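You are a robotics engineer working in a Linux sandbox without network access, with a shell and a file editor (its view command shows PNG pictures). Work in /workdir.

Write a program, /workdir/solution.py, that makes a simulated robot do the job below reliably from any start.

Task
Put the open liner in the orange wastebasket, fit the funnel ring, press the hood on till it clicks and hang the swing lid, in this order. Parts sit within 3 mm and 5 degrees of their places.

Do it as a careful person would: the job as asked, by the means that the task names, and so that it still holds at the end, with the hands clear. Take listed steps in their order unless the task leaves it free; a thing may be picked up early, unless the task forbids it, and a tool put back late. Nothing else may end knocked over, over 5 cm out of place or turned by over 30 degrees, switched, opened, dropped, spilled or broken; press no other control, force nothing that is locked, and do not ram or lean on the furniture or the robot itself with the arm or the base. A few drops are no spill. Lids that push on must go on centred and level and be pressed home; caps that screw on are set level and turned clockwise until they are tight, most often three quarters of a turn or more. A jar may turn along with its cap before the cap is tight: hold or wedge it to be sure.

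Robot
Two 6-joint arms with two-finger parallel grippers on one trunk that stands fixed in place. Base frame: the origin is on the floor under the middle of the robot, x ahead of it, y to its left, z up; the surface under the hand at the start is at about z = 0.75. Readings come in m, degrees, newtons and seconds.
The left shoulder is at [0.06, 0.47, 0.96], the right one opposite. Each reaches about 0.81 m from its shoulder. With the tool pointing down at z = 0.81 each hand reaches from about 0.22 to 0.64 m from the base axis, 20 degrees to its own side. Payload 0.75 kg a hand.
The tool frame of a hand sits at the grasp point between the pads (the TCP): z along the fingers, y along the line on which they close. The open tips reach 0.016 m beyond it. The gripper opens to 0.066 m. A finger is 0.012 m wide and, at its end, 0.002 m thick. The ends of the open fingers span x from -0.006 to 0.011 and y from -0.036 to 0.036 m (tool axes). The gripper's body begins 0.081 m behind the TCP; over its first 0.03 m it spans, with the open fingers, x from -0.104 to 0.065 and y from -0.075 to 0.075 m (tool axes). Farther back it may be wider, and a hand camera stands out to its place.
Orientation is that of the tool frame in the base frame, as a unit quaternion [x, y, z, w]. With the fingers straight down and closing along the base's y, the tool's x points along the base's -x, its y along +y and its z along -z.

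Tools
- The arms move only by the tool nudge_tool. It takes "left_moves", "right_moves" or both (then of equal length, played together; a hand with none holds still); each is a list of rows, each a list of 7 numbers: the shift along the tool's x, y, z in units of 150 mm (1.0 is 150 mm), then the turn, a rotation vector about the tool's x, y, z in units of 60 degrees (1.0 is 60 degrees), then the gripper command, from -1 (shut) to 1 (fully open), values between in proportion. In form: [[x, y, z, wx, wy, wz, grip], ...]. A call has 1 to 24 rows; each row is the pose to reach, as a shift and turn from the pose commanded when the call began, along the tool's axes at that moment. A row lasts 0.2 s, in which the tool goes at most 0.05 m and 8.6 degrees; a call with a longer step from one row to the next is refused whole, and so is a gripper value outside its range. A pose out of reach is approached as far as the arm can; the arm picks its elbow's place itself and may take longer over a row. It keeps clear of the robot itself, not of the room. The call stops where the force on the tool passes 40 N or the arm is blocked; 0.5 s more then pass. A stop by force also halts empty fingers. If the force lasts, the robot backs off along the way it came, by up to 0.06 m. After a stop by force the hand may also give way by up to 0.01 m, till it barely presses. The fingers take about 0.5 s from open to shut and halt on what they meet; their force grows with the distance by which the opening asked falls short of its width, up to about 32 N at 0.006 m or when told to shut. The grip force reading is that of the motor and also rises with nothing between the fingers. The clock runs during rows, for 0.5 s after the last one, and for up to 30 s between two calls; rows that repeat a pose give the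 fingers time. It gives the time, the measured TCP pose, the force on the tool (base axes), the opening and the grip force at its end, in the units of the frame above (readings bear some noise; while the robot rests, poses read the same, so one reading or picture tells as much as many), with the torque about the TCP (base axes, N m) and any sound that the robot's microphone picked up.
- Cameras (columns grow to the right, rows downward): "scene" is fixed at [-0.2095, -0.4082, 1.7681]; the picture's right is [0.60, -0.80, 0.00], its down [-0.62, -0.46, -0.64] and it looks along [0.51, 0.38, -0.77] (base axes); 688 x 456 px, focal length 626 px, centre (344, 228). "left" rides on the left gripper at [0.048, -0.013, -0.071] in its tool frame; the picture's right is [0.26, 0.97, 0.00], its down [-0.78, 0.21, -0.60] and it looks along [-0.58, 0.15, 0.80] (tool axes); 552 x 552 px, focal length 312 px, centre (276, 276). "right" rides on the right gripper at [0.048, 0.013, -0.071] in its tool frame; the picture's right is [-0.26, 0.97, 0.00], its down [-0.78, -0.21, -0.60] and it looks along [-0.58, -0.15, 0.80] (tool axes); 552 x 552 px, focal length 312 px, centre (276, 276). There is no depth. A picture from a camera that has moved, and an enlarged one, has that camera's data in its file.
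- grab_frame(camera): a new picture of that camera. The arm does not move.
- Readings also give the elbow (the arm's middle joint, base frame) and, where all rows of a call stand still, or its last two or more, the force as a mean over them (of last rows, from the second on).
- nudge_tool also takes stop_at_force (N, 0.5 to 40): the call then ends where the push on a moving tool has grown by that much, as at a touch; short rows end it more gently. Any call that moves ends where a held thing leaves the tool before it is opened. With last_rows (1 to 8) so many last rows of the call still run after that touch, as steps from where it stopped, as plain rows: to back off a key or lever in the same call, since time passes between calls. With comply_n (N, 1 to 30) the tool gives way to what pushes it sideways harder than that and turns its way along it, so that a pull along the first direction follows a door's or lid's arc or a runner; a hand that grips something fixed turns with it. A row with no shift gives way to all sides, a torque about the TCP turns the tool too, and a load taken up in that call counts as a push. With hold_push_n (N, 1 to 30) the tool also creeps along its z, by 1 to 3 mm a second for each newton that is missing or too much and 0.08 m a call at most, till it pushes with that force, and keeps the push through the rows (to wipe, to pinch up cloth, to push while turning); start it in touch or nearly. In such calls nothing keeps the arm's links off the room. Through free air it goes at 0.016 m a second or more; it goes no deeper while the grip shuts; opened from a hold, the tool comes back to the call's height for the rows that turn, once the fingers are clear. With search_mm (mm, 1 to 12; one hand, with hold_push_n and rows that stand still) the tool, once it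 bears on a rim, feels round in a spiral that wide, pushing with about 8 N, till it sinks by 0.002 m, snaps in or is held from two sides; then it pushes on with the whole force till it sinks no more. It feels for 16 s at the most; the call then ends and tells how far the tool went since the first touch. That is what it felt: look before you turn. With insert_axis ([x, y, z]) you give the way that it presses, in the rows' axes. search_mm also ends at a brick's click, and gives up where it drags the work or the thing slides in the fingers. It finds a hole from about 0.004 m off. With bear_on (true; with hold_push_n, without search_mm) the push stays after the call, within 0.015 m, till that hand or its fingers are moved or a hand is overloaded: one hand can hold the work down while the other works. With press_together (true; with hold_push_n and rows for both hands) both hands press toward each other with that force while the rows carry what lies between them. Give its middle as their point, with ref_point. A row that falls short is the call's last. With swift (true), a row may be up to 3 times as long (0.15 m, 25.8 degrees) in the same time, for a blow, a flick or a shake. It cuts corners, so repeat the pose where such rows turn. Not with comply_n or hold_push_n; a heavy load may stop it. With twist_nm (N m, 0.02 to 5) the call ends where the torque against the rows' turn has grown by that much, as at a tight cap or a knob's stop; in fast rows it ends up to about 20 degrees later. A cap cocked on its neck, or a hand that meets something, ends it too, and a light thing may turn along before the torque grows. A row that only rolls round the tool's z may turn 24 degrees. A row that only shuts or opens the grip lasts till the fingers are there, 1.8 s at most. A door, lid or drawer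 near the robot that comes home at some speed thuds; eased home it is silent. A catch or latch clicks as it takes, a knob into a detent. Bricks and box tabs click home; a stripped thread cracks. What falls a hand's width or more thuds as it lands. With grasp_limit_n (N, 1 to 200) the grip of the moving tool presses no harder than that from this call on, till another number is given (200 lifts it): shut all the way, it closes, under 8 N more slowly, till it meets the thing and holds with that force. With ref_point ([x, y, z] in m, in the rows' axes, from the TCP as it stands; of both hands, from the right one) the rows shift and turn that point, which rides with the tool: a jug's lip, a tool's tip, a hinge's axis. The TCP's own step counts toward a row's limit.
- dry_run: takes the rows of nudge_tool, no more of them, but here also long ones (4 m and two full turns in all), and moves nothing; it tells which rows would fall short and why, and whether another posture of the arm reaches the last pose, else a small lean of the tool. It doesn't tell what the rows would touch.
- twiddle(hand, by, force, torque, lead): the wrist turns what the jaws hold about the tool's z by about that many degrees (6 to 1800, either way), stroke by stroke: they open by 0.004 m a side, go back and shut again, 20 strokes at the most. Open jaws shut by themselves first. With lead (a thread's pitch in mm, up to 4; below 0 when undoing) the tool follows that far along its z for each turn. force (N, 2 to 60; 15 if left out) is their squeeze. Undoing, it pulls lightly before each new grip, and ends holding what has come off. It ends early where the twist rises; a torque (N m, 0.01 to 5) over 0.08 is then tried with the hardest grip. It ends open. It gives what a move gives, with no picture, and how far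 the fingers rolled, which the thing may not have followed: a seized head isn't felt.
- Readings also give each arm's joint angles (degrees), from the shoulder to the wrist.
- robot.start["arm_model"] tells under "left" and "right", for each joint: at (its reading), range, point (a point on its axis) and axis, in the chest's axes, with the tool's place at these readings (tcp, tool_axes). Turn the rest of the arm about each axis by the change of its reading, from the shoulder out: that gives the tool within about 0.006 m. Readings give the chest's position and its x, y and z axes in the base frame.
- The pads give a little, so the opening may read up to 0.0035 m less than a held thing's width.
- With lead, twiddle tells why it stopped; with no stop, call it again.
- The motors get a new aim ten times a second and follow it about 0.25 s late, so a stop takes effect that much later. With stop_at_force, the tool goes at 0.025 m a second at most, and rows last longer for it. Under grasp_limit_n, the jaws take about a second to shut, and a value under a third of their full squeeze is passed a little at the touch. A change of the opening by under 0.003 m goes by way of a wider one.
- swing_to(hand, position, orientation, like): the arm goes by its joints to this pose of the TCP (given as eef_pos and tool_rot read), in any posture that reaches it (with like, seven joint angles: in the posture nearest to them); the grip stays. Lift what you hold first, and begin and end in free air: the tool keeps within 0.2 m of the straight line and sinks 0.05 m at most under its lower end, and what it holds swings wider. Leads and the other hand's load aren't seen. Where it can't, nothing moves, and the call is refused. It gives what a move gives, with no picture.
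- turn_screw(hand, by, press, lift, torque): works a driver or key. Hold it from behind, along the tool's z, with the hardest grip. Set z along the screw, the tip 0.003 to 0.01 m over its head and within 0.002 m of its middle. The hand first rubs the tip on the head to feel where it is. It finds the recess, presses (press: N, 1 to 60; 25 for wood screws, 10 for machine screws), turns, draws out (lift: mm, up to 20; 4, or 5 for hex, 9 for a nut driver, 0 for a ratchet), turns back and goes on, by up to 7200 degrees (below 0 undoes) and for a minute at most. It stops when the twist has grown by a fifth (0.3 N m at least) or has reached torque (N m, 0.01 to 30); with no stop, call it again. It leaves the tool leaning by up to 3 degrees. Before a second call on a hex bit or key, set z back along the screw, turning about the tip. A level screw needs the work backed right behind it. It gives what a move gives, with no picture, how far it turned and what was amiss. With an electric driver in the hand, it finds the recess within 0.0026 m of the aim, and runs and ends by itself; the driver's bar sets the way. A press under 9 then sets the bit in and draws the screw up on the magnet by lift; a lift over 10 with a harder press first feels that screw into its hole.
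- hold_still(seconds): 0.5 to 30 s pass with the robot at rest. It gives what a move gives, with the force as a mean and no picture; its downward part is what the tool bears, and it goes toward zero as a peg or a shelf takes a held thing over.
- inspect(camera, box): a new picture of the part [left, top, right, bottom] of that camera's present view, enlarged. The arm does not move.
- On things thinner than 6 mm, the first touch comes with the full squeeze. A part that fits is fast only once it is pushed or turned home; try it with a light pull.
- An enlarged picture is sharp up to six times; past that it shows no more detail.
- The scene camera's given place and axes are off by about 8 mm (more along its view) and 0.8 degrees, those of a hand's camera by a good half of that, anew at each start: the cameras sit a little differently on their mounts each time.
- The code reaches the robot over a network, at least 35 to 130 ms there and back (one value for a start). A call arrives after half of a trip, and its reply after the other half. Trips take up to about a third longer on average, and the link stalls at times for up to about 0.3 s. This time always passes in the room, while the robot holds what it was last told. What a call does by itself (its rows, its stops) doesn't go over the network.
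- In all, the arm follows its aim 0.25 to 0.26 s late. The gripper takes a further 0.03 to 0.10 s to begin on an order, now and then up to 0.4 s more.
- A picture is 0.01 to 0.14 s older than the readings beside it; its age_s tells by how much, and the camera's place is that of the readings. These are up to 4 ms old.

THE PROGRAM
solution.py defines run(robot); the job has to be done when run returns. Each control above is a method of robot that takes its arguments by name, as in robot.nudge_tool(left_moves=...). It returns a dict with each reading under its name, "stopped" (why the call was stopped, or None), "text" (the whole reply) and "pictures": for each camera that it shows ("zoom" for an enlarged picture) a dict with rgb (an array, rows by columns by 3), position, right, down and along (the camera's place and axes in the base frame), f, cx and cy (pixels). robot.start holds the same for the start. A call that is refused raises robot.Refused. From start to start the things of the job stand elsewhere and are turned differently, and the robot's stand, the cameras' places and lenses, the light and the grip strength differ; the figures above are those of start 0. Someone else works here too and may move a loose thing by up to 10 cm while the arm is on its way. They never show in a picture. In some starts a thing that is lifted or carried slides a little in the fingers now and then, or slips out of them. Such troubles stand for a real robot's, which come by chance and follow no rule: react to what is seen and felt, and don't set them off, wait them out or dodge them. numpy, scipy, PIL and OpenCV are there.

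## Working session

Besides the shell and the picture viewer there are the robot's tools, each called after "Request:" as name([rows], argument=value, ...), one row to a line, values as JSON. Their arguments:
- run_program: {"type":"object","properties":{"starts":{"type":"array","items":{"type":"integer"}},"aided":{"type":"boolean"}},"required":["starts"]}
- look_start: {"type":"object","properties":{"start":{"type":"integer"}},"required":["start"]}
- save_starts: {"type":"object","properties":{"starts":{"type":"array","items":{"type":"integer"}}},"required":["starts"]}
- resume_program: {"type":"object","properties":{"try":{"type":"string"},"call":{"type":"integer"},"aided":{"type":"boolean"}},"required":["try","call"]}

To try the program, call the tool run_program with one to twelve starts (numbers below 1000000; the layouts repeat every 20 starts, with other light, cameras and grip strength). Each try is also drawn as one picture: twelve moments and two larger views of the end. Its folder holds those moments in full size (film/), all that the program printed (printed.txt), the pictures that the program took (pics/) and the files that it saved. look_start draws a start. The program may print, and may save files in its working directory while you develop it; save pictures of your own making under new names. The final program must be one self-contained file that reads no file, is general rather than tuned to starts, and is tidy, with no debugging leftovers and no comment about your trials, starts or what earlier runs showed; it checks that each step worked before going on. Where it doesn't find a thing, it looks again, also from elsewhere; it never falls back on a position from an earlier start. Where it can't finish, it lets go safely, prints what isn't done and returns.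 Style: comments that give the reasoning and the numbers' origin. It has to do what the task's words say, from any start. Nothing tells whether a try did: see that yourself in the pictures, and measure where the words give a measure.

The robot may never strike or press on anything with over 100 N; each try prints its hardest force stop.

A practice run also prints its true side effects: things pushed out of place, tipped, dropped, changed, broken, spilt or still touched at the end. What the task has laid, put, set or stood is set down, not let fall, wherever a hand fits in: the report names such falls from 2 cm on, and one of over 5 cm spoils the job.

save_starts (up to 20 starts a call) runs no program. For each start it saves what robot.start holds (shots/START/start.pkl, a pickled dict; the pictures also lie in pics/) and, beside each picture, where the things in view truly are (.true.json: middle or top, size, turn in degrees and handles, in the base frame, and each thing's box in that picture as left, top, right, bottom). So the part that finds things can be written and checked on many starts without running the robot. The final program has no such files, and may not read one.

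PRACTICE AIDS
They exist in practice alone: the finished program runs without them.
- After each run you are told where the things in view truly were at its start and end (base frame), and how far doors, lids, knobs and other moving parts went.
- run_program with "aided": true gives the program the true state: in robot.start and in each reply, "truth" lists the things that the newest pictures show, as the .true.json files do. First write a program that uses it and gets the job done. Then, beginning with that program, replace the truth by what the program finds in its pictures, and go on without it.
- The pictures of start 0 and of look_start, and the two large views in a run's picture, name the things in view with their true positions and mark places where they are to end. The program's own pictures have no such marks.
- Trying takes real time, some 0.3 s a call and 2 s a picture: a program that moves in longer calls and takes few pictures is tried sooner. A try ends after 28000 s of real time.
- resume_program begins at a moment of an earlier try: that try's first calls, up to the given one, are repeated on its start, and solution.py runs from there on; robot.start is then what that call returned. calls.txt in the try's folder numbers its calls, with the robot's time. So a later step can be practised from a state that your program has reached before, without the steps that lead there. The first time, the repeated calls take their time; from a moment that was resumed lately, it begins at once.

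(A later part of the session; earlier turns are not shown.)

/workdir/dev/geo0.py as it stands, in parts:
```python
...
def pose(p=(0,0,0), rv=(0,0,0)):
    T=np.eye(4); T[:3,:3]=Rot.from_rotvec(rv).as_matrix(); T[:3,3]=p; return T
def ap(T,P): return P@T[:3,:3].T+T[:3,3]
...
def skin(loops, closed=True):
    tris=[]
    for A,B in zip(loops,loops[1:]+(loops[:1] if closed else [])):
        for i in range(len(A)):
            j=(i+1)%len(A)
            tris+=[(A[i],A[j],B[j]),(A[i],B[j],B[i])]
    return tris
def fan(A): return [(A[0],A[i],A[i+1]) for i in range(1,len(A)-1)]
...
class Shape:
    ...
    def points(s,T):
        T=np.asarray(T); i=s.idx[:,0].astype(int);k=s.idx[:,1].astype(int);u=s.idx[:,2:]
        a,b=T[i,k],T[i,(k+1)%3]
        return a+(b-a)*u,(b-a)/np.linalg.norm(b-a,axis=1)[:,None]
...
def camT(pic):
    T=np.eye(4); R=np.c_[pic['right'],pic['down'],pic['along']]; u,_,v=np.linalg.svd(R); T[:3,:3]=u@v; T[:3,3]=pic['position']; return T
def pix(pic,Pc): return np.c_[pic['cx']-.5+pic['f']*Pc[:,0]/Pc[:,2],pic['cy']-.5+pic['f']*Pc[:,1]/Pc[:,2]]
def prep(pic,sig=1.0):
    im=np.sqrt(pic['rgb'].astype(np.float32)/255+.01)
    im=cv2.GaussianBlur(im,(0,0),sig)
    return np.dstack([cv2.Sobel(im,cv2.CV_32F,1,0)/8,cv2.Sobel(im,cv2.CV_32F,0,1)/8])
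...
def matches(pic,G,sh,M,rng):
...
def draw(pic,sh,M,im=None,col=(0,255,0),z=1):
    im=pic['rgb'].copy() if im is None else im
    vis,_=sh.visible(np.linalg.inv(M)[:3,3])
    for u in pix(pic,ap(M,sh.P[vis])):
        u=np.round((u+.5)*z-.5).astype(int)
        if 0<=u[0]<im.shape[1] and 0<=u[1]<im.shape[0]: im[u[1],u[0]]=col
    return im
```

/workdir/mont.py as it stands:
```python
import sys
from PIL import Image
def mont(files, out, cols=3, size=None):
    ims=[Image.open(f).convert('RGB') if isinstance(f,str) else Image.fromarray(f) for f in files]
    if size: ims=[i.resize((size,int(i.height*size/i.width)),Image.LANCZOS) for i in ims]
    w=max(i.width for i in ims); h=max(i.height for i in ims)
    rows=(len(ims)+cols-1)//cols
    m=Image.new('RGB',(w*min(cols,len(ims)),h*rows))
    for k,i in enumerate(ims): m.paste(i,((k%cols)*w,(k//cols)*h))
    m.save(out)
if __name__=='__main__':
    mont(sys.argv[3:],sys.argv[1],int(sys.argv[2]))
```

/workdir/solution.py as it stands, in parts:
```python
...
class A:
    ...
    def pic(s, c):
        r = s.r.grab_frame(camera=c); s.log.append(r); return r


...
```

View /workdir/v/b.png

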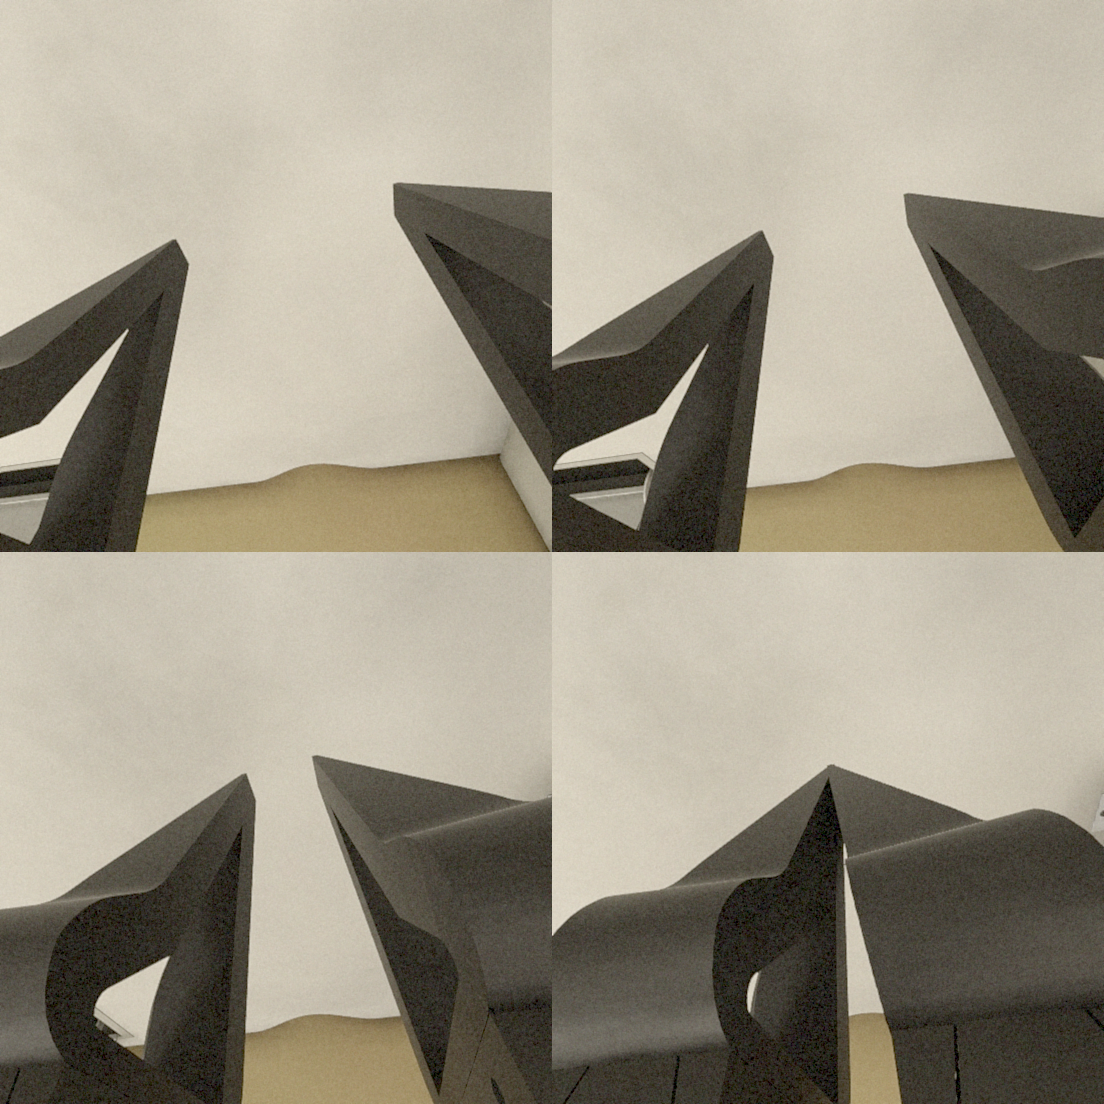

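```bash
cd /workdir; cat > dev/fitfinger.py <<'EOF'
import sys,pickle,json; sys.path.insert(0,'/workdir/dev'); sys.path.insert(0,'/workdir')
from geo0 import *
from scipy.optimize import least_squares
from mont import mont
def toolT(s,h):
    T=np.eye(4); T[:3,:3]=Rot.from_quat(s[h+'_tool_rot']).as_matrix(); T[:3,3]=s[h+'_eef_pos']; return T
def corners(pic):
    g=cv2.GaussianBlur(pic['rgb'].astype(np.float32).mean(2),(0,0),1); m=(g<.55*np.median(g[:150])).astype(np.uint8)
    out=[]
    for c in cv2.findContours(m,cv2.RETR_EXTERNAL,cv2.CHAIN_APPROX_NONE)[0]:
        if cv2.contourArea(c)>8000: out.append(cv2.approxPolyDP(c,1.5,True)[:,0].tolist())
    return out
for st in (4,9):
    log=pickle.load(open(f'/workdir/runs/004_start{st}/log.pkl','rb'))
    mv=[l for l in log if 'right_eef_pos' in l][-1]
    for l in log[-4:]:
        print(st,corners(l['pictures']['right']))
EOF
python3 dev/fitfinger.py; python3 - <<'EOF'
import pickle, numpy as np
from scipy.spatial.transform import Rotation as Rot
for h in ('left','right'):
    P=[];Q=[]
    for i in range(20):
        s=pickle.load(open(f'/workdir/shots/{i}/start.pkl','rb'))
        p=np.array(s[h+'_eef_pos']);R=Rot.from_quat(s[h+'_tool_rot']).as_matrix();c=s['pictures'][h]
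        P.append(R.T@(c['position']-p)); Q.append(Rot.from_matrix(R.T@np.c_[c['right'],c['down'],c['along']]))
    Q=Rot.concatenate(Q); print(h,np.mean(P,0).round(4),np.std(P,0).round(4),Q.mean().as_matrix().round(4).T, np.degrees((Q*Q.mean().inv()).as_rotvec().std(0)))
EOF
```

```text
4 [[[551, 192], [404, 183], [393, 185], [394, 213], [510, 417], [510, 422], [505, 425], [505, 435], [489, 453], [380, 468], [358, 468], [326, 464], [309, 465], [256, 483], [147, 495], [148, 477], [188, 263], [176, 240], [171, 240], [0, 337], [0, 437], [39, 423], [126, 329], [128, 330], [80, 419], [58, 464], [0, 472], [0, 498], [45, 493], [48, 495], [38, 527], [31, 539], [26, 542], [0, 532], [0, 551], [136, 551], [145, 514], [150, 516], [154, 514], [162, 515], [164, 512], [172, 514], [173, 511], [182, 514], [187, 506], [189, 508], [187, 510], [189, 509], [192, 512], [200, 507], [203, 509], [207, 505], [209, 509], [212, 506], [223, 510], [224, 507], [242, 506], [244, 502], [250, 503], [252, 506], [259, 501], [269, 506], [270, 499], [276, 505], [277, 499], [282, 500], [284, 495], [298, 501], [303, 500], [303, 497], [309, 498], [312, 496], [313, 501], [318, 501], [317, 504], [312, 505], [316, 506], [318, 503], [323, 502], [322, 508], [326, 504], [328, 505], [326, 503], [330, 497], [332, 506], [329, 510], [334, 503], [340, 504], [345, 501], [348, 507], [356, 506], [354, 509], [349, 509], [349, 511], [358, 508], [359, 511], [364, 513], [362, 506], [368, 507], [370, 505], [370, 502], [365, 500], [368, 497], [372, 498], [373, 504], [376, 501], [379, 503], [378, 507], [373, 507], [374, 510], [377, 510], [379, 507], [385, 507], [389, 510], [393, 506], [398, 520], [397, 523], [402, 511], [404, 514], [410, 514], [409, 521], [406, 523], [409, 525], [407, 528], [411, 530], [417, 527], [417, 530], [410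, 534], [413, 535], [416, 532], [418, 539], [423, 543], [421, 545], [417, 541], [410, 545], [410, 547], [415, 545], [428, 548], [430, 551], [431, 549], [433, 551], [551, 551], [551, 540], [545, 539], [542, 527], [537, 522], [517, 481], [514, 479], [513, 465], [508, 461], [510, 458], [509, 451], [514, 449], [512, 441], [516, 432], [524, 441], [551, 485]]]
4 [[[551, 217], [353, 194], [356, 226], [462, 456], [374, 468], [336, 464], [309, 464], [289, 469], [264, 480], [196, 488], [194, 481], [221, 256], [210, 231], [191, 240], [0, 357], [0, 551], [187, 551], [191, 517], [195, 504], [199, 509], [202, 508], [207, 511], [208, 506], [216, 509], [231, 504], [234, 506], [245, 505], [248, 502], [257, 505], [260, 503], [260, 500], [263, 502], [267, 497], [274, 498], [273, 501], [267, 501], [273, 501], [274, 504], [277, 502], [276, 498], [278, 496], [282, 500], [284, 496], [290, 496], [293, 500], [298, 499], [301, 501], [303, 494], [310, 497], [305, 499], [306, 503], [315, 501], [327, 504], [333, 498], [331, 501], [336, 502], [338, 506], [340, 505], [340, 501], [337, 500], [339, 497], [347, 499], [345, 503], [350, 503], [357, 498], [359, 502], [364, 501], [362, 505], [371, 504], [370, 497], [375, 495], [374, 500], [380, 500], [381, 503], [375, 504], [373, 510], [377, 509], [375, 506], [377, 504], [382, 508], [379, 512], [380, 515], [382, 515], [385, 502], [389, 503], [387, 506], [389, 511], [385, 516], [387, 521], [388, 515], [391, 516], [390, 521], [392, 521], [393, 517], [401, 516], [400, 514], [395, 514], [394, 511], [396, 509], [404, 511], [410, 518], [408, 521], [406, 518], [400, 521], [399, 525], [402, 530], [404, 529], [401, 522], [404, 519], [406, 520], [405, 527], [416, 528], [415, 523], [418, 522], [420, 524], [418, 526], [420, 528], [418, 530], [418, 537], [422, 537], [427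, 541], [423, 545], [420, 544], [419, 548], [423, 550], [428, 544], [427, 551], [430, 549], [437, 551], [438, 547], [440, 551], [551, 551], [551, 375], [540, 363], [543, 359], [551, 360]]]
4 [[[551, 245], [536, 249], [514, 248], [464, 235], [313, 204], [319, 236], [400, 463], [376, 467], [310, 463], [287, 469], [261, 480], [246, 481], [245, 455], [255, 248], [246, 223], [239, 224], [60, 345], [36, 354], [0, 358], [0, 551], [242, 551], [246, 501], [250, 503], [254, 501], [258, 505], [261, 499], [263, 502], [266, 502], [271, 498], [273, 502], [270, 503], [275, 502], [278, 504], [283, 492], [287, 494], [288, 498], [294, 498], [297, 495], [305, 496], [308, 505], [313, 501], [319, 502], [318, 500], [321, 498], [330, 503], [330, 508], [336, 498], [338, 503], [345, 500], [346, 504], [350, 505], [347, 508], [354, 513], [355, 520], [356, 518], [354, 517], [360, 513], [358, 514], [353, 511], [354, 505], [352, 503], [359, 500], [361, 503], [358, 505], [358, 509], [361, 508], [362, 513], [366, 507], [372, 511], [377, 508], [380, 516], [383, 514], [387, 519], [391, 516], [392, 518], [394, 517], [387, 515], [381, 510], [386, 507], [382, 507], [383, 502], [385, 501], [391, 509], [395, 508], [391, 513], [395, 514], [399, 520], [401, 515], [397, 508], [399, 506], [406, 514], [404, 521], [410, 523], [410, 528], [415, 530], [413, 525], [416, 520], [420, 523], [421, 530], [416, 535], [419, 541], [418, 545], [423, 545], [432, 551], [551, 551]]]
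4 [[[551, 292], [542, 283], [523, 270], [499, 259], [479, 257], [431, 269], [396, 254], [282, 213], [277, 213], [122, 332], [106, 339], [61, 344], [46, 348], [20, 363], [0, 383], [0, 551], [299, 551], [299, 492], [307, 493], [310, 500], [316, 503], [319, 498], [322, 499], [322, 502], [329, 505], [333, 500], [337, 502], [338, 498], [340, 500], [348, 551], [551, 551]]]
9 [[[551, 177], [397, 173], [399, 208], [545, 461], [543, 463], [443, 472], [397, 466], [372, 466], [311, 483], [167, 493], [166, 488], [172, 480], [151, 460], [150, 453], [189, 252], [177, 228], [174, 228], [0, 319], [0, 415], [38, 403], [127, 314], [130, 315], [74, 415], [55, 460], [0, 467], [0, 494], [43, 491], [43, 495], [39, 498], [38, 508], [29, 522], [0, 510], [0, 551], [129, 551], [134, 544], [144, 544], [145, 536], [137, 540], [135, 535], [144, 494], [144, 485], [149, 471], [149, 493], [152, 509], [150, 515], [157, 504], [159, 504], [158, 502], [160, 500], [163, 502], [163, 509], [155, 538], [155, 543], [157, 544], [153, 551], [164, 551], [165, 546], [168, 543], [171, 544], [171, 541], [175, 539], [183, 528], [186, 530], [189, 524], [188, 519], [201, 511], [211, 511], [213, 514], [219, 511], [224, 512], [226, 508], [232, 509], [236, 505], [241, 505], [243, 508], [245, 505], [250, 507], [255, 505], [259, 509], [257, 507], [259, 505], [264, 507], [274, 504], [277, 508], [278, 504], [282, 501], [287, 503], [290, 500], [296, 503], [298, 500], [303, 502], [314, 499], [317, 505], [320, 499], [322, 502], [329, 497], [351, 496], [351, 493], [359, 487], [361, 490], [366, 490], [370, 495], [368, 489], [373, 484], [376, 485], [372, 488], [376, 490], [377, 486], [381, 486], [381, 489], [385, 490], [385, 497], [391, 494], [393, 489], [397, 491], [396, 494], [399, 489], [402, 489], [413, 500], [428, 496], [431, 500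], [426, 505], [438, 499], [447, 504], [447, 509], [451, 506], [457, 510], [452, 506], [454, 504], [460, 505], [463, 508], [462, 514], [468, 513], [480, 524], [477, 527], [477, 531], [481, 529], [484, 532], [482, 534], [488, 531], [494, 539], [496, 536], [499, 539], [494, 545], [495, 549], [499, 543], [507, 547], [509, 551], [517, 551], [520, 548], [523, 551], [551, 551], [551, 293], [523, 272], [526, 271], [551, 284]]]
9 [[[551, 200], [370, 183], [356, 183], [355, 185], [359, 216], [474, 464], [474, 469], [434, 472], [398, 466], [372, 466], [311, 483], [193, 491], [191, 488], [222, 252], [222, 244], [212, 220], [207, 220], [0, 337], [0, 438], [10, 427], [17, 423], [104, 392], [157, 325], [160, 325], [117, 411], [100, 455], [6, 464], [0, 460], [0, 551], [182, 551], [189, 518], [193, 513], [203, 514], [206, 511], [211, 512], [215, 507], [218, 509], [221, 506], [227, 507], [230, 503], [242, 507], [248, 504], [251, 509], [259, 508], [262, 504], [269, 503], [277, 506], [275, 503], [277, 501], [280, 505], [286, 501], [294, 505], [294, 499], [304, 502], [304, 498], [317, 500], [320, 505], [326, 499], [330, 500], [332, 496], [335, 498], [338, 496], [344, 497], [361, 487], [362, 491], [364, 490], [367, 493], [366, 488], [371, 489], [373, 496], [373, 490], [382, 487], [384, 497], [386, 496], [384, 493], [386, 490], [388, 492], [393, 490], [399, 494], [401, 500], [400, 497], [402, 495], [408, 494], [418, 501], [426, 500], [428, 497], [430, 500], [436, 499], [441, 503], [444, 502], [445, 507], [448, 502], [451, 504], [451, 507], [459, 504], [464, 513], [467, 512], [475, 517], [476, 523], [479, 524], [480, 521], [485, 521], [481, 525], [485, 531], [485, 527], [488, 524], [490, 525], [491, 529], [487, 535], [489, 538], [485, 543], [487, 544], [493, 535], [495, 538], [500, 537], [505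, 541], [501, 543], [501, 549], [504, 547], [509, 551], [551, 551], [551, 361], [521, 333], [525, 331], [551, 334]]]
9 [[[551, 222], [519, 229], [476, 219], [316, 193], [320, 221], [407, 465], [405, 468], [378, 466], [356, 470], [318, 483], [247, 489], [243, 487], [256, 235], [247, 211], [232, 218], [57, 327], [0, 334], [0, 551], [238, 551], [245, 505], [246, 508], [248, 505], [252, 508], [255, 503], [258, 507], [261, 505], [264, 508], [266, 504], [269, 506], [274, 502], [279, 506], [280, 503], [286, 500], [288, 507], [294, 507], [288, 504], [289, 501], [293, 500], [295, 502], [305, 499], [311, 505], [315, 501], [322, 503], [328, 499], [347, 497], [350, 492], [355, 494], [356, 490], [360, 487], [366, 490], [364, 496], [371, 487], [375, 491], [378, 487], [379, 489], [384, 488], [388, 497], [390, 493], [392, 498], [395, 493], [398, 498], [400, 493], [406, 498], [411, 498], [414, 494], [439, 551], [551, 551]]]
9 [[[551, 252], [524, 236], [507, 231], [488, 231], [427, 247], [402, 237], [279, 202], [125, 311], [53, 321], [27, 331], [0, 353], [0, 551], [297, 551], [298, 503], [300, 502], [303, 506], [309, 506], [307, 502], [311, 500], [312, 504], [319, 501], [324, 504], [330, 499], [335, 498], [338, 503], [344, 497], [347, 498], [355, 551], [551, 551]]]
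left [ 0.0483 -0.0126 -0.0725] [0.0008 0.0007 0.0003] [[ 2.565e-01  9.666e-01  3.000e-04]
 [-7.757e-01  2.060e-01 -5.966e-01]
 [-5.767e-01  1.527e-01  8.026e-01]] [0.07118339 0.07128708 0.05845867]
right [ 0.048   0.0125 -0.0705] [0.0006 0.0007 0.0003] [[-2.566e-01  9.665e-01 -2.000e-04]
 [-7.754e-01 -2.059e-01 -5.970e-01]
 [-5.770e-01 -1.530e-01  8.023e-01]] [0.07103835 0.06397483 0.06297336]
```

```bash
cd /workdir; cat > dev/fitfinger.py <<'EOF'
import sys,pickle,json; sys.path.insert(0,'/workdir/dev'); sys.path.insert(0,'/workdir')
from geo0 import *
from scipy.optimize import least_squares
from mont import mont
def nominal(h):
    s=1 if h=='left' else -1
    T=camT(dict(right=[s*.2566,.9665,0],down=[-.7756,s*.206,-.5968],along=[-.5768,s*.1529,.8025],position=[.048,-s*.0125,-.0715])); return T
pic=dict(f=312.2,cx=276,cy=276)
M=np.linalg.inv(nominal('right'))
W=[.066,.0429,.0198,0]
def tri(obs):
    o=least_squares(lambda x:np.concatenate([pix(pic,ap(M,np.array([[x[0],s*(x[1]+W[k]/2)+x[3],x[2]]])))[0]-u for s,k,u in obs]),[0,0,.016,0]); return o.x.round(4),np.abs(o.fun).max().round(1)
print('A',tri([(-1,0,(176,240)),(-1,1,(210,231)),(-1,2,(246,223)),(-1,3,(279,213)),(1,0,(393,184)),(1,1,(353,194)),(1,2,(313,204))]))
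print('B',tri([(-1,0,(188,263)),(-1,1,(221,256)),(-1,2,(255,248)),(1,0,(394,213)),(1,1,(356,226)),(1,2,(319,236))]))
print('A',tri([(-1,0,(177,228)),(-1,1,(212,220)),(-1,2,(247,211)),(-1,3,(280,202)),(1,0,(396,173)),(1,1,(355,184)),(1,2,(316,193))]))
print('B',tri([(-1,0,(189,252)),(-1,1,(222,244)),(-1,2,(256,235)),(1,0,(399,208)),(1,1,(359,216)),(1,2,(320,221))]))
def line(obs,z,x0):
    def res(x):
        r=[]
        for s,k,a,b in obs:
            u=pix(pic,ap(M,np.array([[x[0],s*(x[1]+W[k]/2),z]])))[0]; d=np.subtract(b,a); r.append((d[0]*(u-a)[1]-d[1]*(u-a)[0])/np.hypot(*d))
        return r
    o=least_squares(res,x0); return z,o.x.round(4),np.abs(o.fun).max().round(1)
for z in (.016,-.01,-.03):
  print('outer',line([(-1,0,(171,240),(0,337)),(-1,2,(239,224),(60,345)),(-1,3,(277,213),(122,332)),(1,0,(404,183),(551,192)),(1,1,(353,194),(551,217)),(1,2,(313,204),(464,235)),(1,3,(282,213),(396,254))],z,[.01,.01]))
  print('inner',line([(-1,0,(188,263),(147,495)),(-1,1,(221,256),(194,481)),(-1,2,(255,248),(245,455)),(1,0,(394,213),(510,417)),(1,1,(356,226),(462,456)),(1,2,(319,236),(400,463))],z,[-.01,.0]))
EOF
python3 dev/fitfinger.py
```

```text
A (array([0.0088, 0.0003, 0.0136, 0.0031]), np.float64(1.7))
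B (array([-0.0011,  0.0004,  0.0139,  0.0029]), np.float64(3.0))
A (array([0.011 , 0.0005, 0.0159, 0.0043]), np.float64(0.7))
B (array([0.002 , 0.0003, 0.0148, 0.0043]), np.float64(3.7))
outer (0.016, array([0.007 , 0.0042]), np.float64(5.9))
inner (0.016, array([-0.0134,  0.0053]), np.float64(10.2))
outer (-0.01, array([0.0123, 0.0163]), np.float64(9.3))
inner (-0.01, array([-0.0237,  0.0083]), np.float64(11.9))
outer (-0.03, array([0.0165, 0.0255]), np.float64(14.0))
inner (-0.03, array([-0.0316,  0.0105]), np.float64(13.6))
```

```bash
cd /workdir; cat > dev/fitfinger.py <<'EOF'
import sys,pickle,json; sys.path.insert(0,'/workdir/dev'); sys.path.insert(0,'/workdir')
from geo0 import *
from scipy.optimize import least_squares
from mont import mont
def nominal(h):
    s=1 if h=='left' else -1
    return camT(dict(right=[s*.2566,.9665,0],down=[-.7756,s*.206,-.5968],along=[-.5768,s*.1529,.8025],position=[.048,-s*.0125,-.0715]))
def fingers(p,w):
    t=[]
    for s in (1,-1):
        L=[np.array([(xa,s*(w/2+y0),z),(xa,s*(w/2+y1),z),(xb,s*(w/2+y1),z),(xb,s*(w/2+y0),z)]) for xa,xb,y0,y1,z in ((p['xa'],p['xb'],p['y0'],p['y1'],p['z']),(p['xa2'],p['xb2'],p['y02'],p['y12'],-.02))]
        t+=skin(L,False)+fan(L[0])
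    return t
par=dict(xa=.011,xb=-.001,y0=.0004,y1=.0024,z=.016,xa2=.011,xb2=-.014,y02=.002,y12=.017)
groups=[]
for st in (0,1,4,9):
    log=pickle.load(open(f'/workdir/runs/004_start{st}/log.pkl','rb'))
    groups.append(['right',[(l['pictures']['right'],w) for l,w in zip(log[-4:],[.066,.0429,.0198])]])
for st in range(20):
    s=pickle.load(open(f'/workdir/shots/{st}/start.pkl','rb'))
    for h in ('left','right'):
        if not(h=='right' and st in (0,1,4,9)): groups.append([h,[(s['pictures'][h],.066)]])
def sil_only(sh):
    sh.soft[:]=True; k=sh.P[:,2]>-.0195
    for a in ('idx','W','soft','P','D'): setattr(sh,a,getattr(sh,a)[k])
    return sh
X=np.zeros((len(groups),6)); Gs=[[prep(p) for p,w in g[1]] for g in groups]
def Mof(h,x): return np.linalg.inv(pose(x[:3]*1e-3)@nominal(h)@pose(rv=x[3:]*1e-2))
free=[k for k in par if k not in('xa','z')]
for it,rng in enumerate((30,30,20,14,10,8,6,4,3,3)):
    shs={w:sil_only(Shape(fingers(par,w),.001)) for w in (.066,.0429,.0198)}
    ms=[[matches(p,G,shs[w],Mof(g[0],x),rng) for (p,w),G in zip(g[1],GG)] for g,x,GG in zip(groups,X,Gs)]
    def gres(j,x,P): return np.concatenate([((pix(p,ap(Mof(groups[j][0],x),P[w][i]))-u)*n).sum(1)*wt*.5 for (p,w),(i,u,n,wt,_) in zip(groups[j][1],ms[j])]+[x[:3]/3,x[3:]/.5])
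    def res(x):
        p=dict(par); p.update({k:par[k]+x[j]*1e-3 for j,k in enumerate(free)}); P={w:s.points(fingers(p,w))[0] for w,s in shs.items()}
        return np.concatenate([gres(j,y,P) for j,y in enumerate(x[len(free):].reshape(-1,6)) ])
    n=4 if it<3 else len(groups)
    if it<3 or it>5:
        o=least_squares(res,np.r_[np.zeros(len(free)),X[:n].ravel()],loss='soft_l1' if it<3 else 'cauchy',f_scale=rng/6,max_nfev=5)
        par.update({k:par[k]+o.x[j]*1e-3 for j,k in enumerate(free)}); X[:n]=o.x[len(free):].reshape(-1,6)
    P={w:s.points(fingers(par,w))[0] for w,s in shs.items()}
    for j in range(4,len(groups)): X[j]=least_squares(lambda y:gres(j,y,P),X[j],loss='soft_l1' if it<6 else 'cauchy',f_scale=rng/6,max_nfev=8).x
print({k:round(float(v),4) for k,v in par.items()},np.median(np.abs(o.fun)))
for h in('left','right'):
    k=[g[0]==h for g in groups]; print(h,np.median(X[k],0).round(2),X[k].std(0).round(2))
print(X[:4].round(1))
mont([draw(p,sil_only(Shape(fingers(par,w),.0005)),Mof(groups[j][0],X[j]))[120:450] for j in (2,8) for p,w in groups[j][1]],'/workdir/v/a.png',2)
EOF
time python3 dev/fitfinger.py
```

```text
{'xa': 0.011, 'xb': 0.0015, 'y0': 0.0002, 'y1': 0.0005, 'z': 0.016, 'xa2': 0.0181, 'xb2': -0.0113, 'y02': 0.0034, 'y12': 0.0039} 0.13358025581103347
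left [-2.81  1.87 -8.08  9.7  -0.06 -0.37] [2.27 4.43 6.48 5.42 3.11 2.06]
right [-1.14 -1.46 -4.36  0.21  0.02  0.11] [2.17 4.13 6.48 5.89 3.56 1.23]
[[ 0.3 -2.6 -2.9 -0.1  0.1  0.2]
 [ 0.6  0.8 -5.8 -0.1 -0.2 -0.1]
 [-5.8 -1.7 -7.3  9.4 -3.2  0. ]
 [-0.5 -4.1  0.6  0.1 -0.1 -0.3]]
real	0m43.392s
user	0m44.379s
sys	0m1.319s
```

```bash
cd /workdir; cat > dev/fitfinger.py <<'EOF'
import sys,pickle,json; sys.path.insert(0,'/workdir/dev'); sys.path.insert(0,'/workdir')
from geo0 import *
from scipy.optimize import least_squares
from mont import mont
def nominal(h):
    s=1 if h=='left' else -1
    return camT(dict(right=[s*.2566,.9665,0],down=[-.7756,s*.206,-.5968],along=[-.5768,s*.1529,.8025],position=[.048,-s*.0125,-.0715]))
def Mof(h,x): return np.linalg.inv(pose(x[:3]*1e-3)@nominal(h)@pose(rv=x[3:]*1e-2))
pic=dict(f=312.2,cx=276,cy=276); W=[.066,.0429,.0198,0]
def line(obs,z,x0):
    M=Mof('right',np.array([0,-4.3,0,0,0,0]))
    def res(x):
        r=[]
        for s,k,a,b in obs:
            u=pix(pic,ap(M,np.array([[x[0],s*(x[1]+W[k]/2),z]])))[0]; d=np.subtract(b,a); r.append((d[0]*(u-a)[1]-d[1]*(u-a)[0])/np.hypot(*d))
        return r
    o=least_squares(res,x0); return np.r_[o.x,z]
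outer=[line([(-1,0,(174,228),(0,319)),(-1,2,(232,218),(57,327)),(-1,3,(279,202),(125,311)),(1,0,(397,173),(551,177)),(1,1,(370,183),(551,200)),(1,2,(316,193),(476,219)),(1,3,(279,202),(402,237))],z,[.01,.01]) for z in (.014,-.018)]
inner=[line([(-1,0,(189,252),(150,453)),(-1,1,(222,252),(191,488)),(-1,2,(256,235),(243,487)),(1,0,(399,208),(545,461)),(1,1,(359,216),(474,464)),(1,2,(320,221),(407,465))],z,[-.01,.0]) for z in (.011,-.025)]
L0=np.array([outer[::-1],[(.0105,.0004,.016),(.002,.0004,.016)],inner]); print(L0.round(4))
def pts(L,w):
    P=[];D=[]
    for s in (1,-1):
        for (a,b),n in zip(L,(24,8,24)):
            u=np.linspace(0,1,n)[:,None]; P.append((a+(b-a)*u+[0,w/2,0])*[1,s,1]); D.append(np.tile((b-a)*[1,s,1]*s,(n,1)))
    return np.vstack(P),np.vstack(D)
def proj(M,P,D):
    u=pix(pic,ap(M,P)); t=pix(pic,ap(M,P+D*.01))-u; t/=np.linalg.norm(t,axis=1)[:,None]; return u,np.c_[-t[:,1],t[:,0]]
def samp(g,uv): return cv2.remap(g,uv.astype(np.float32),None,cv2.INTER_LINEAR,borderValue=np.nan)
groups=[]
for st in (0,1,4,9):
    log=pickle.load(open(f'/workdir/runs/004_start{st}/log.pkl','rb'))
    groups.append(['right',[(l['pictures']['right'],w) for l,w in zip(log[-4:],W[:3])]])
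for st in range(20):
    s=pickle.load(open(f'/workdir/shots/{st}/start.pkl','rb'))
    for h in ('left','right'):
        if not(h=='right' and st in (0,1,4,9)): groups.append([h,[(s['pictures'][h],.066)]])
Gs=[[cv2.GaussianBlur(np.sqrt(p['rgb'].max(2).astype(np.float32)/255),(0,0),1) for p,w in g[1]] for g in groups]
X=np.zeros((len(groups),6))
grid=np.array([(a,b,c) for a in range(-9,10) for b in range(-9,10) for c in range(-9,10,2)])
for j,g in enumerate(groups):
    P,D=pts(L0,.066); M=Mof(g[0],X[j]); u,n=proj(M,P,D)
    U=pix(pic,ap(M,(P[None]-grid[:,None]*1e-3).reshape(-1,3))).reshape(len(grid),-1,2)
    sc=np.nan_to_num(np.clip(samp(Gs[j][0],U+3*n)-samp(Gs[j][0],U-3*n),-.15,.15)).mean(1)
    X[j,:3]=grid[sc.argmax()]
    if j==0: print(sc.max(),sc.min())
L=L0.copy()
for rng in (6,4,3,3):
    ms=[]
    for g,x,GG in zip(groups,X,Gs):
        mm=[]
        for (p,w),G in zip(g[1],GG):
            u,n=proj(Mof(g[0],x),*pts(L,w)); s=np.arange(-rng,rng+.01,.25); U=u[:,None]+n[:,None]*s[:,None]
            d=np.nan_to_num(samp(G,U+.75*n[:,None])-samp(G,U-.75*n[:,None])); k=d.argmax(1)
            mm.append((u+n*s[k][:,None],n,(d.max(1)>.04)*1.))
        ms.append(mm)
    def res(x):
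        LL=L.copy(); LL[:,:,:2]+=x[:12].reshape(3,2,2)*1e-3; LL[1,:,0]=L[1,:,0]; r=[x[:12]*.1]; P={w:pts(LL,w)[0] for w in W}
        for j,y in enumerate(x[12:].reshape(-1,6)):
            M=Mof(groups[j][0],y)
            r+=[((pix(pic,ap(M,P[w]))-u)*n).sum(1)*wt for (p,w),(u,n,wt) in zip(groups[j][1],ms[j])]+[y[:3]/10,y[3:]/1.5]
        return np.concatenate(r)
    o=least_squares(res,np.r_[np.zeros(12),X.ravel()],loss='soft_l1',f_scale=.5,max_nfev=5)
    k=L[1,:,0].copy(); L[:,:,:2]+=o.x[:12].reshape(3,2,2)*1e-3; L[1,:,0]=k; X=o.x[12:].reshape(-1,6)
print(L.round(4).tolist(),np.abs(o.fun).mean())
for h in('left','right'):
    k=[g[0]==h for g in groups]; print(h,np.mean(X[k],0).round(2),X[k].std(0).round(2))
print(X[:4].round(1))
EOF
time python3 dev/fitfinger.py
```

```text
[[[ 0.0188  0.0138 -0.018 ]
  [ 0.0124 -0.0006  0.014 ]]

 [[ 0.0105  0.0004  0.016 ]
  [ 0.002   0.0004  0.016 ]]

 [[ 0.0005  0.0006  0.011 ]
  [-0.0116  0.0038 -0.025 ]]]
0.14739993 -0.0103856055
[[[0.0183, 0.0164, -0.018], [0.012, 0.0021, 0.014]], [[0.0105, 0.0004, 0.016], [0.002, 0.0003, 0.016]], [[-0.0002, 0.0007, 0.011], [-0.0127, 0.0041, -0.025]]] 0.3404399723470739
left [ 2.99 -0.53  0.76  0.05  0.02  0.03] [3.42 2.28 3.8  0.25 0.15 0.84]
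right [ 2.75 -0.03 -1.72  0.04  0.01  0.25] [3.31 2.47 3.94 0.29 0.19 0.59]
[[ 0.5 -2.9 -2.8 -0.   0.4  0.1]
 [ 1.2  0.9 -6.3 -0.3 -0.2  0. ]
 [ 2.3 -3.   1.1  0.6 -0.   0.9]
 [-0.3 -4.  -0.1 -0.1 -0.1 -0.4]]
real	0m25.702s
user	0m27.596s
sys	0m0.846s
```

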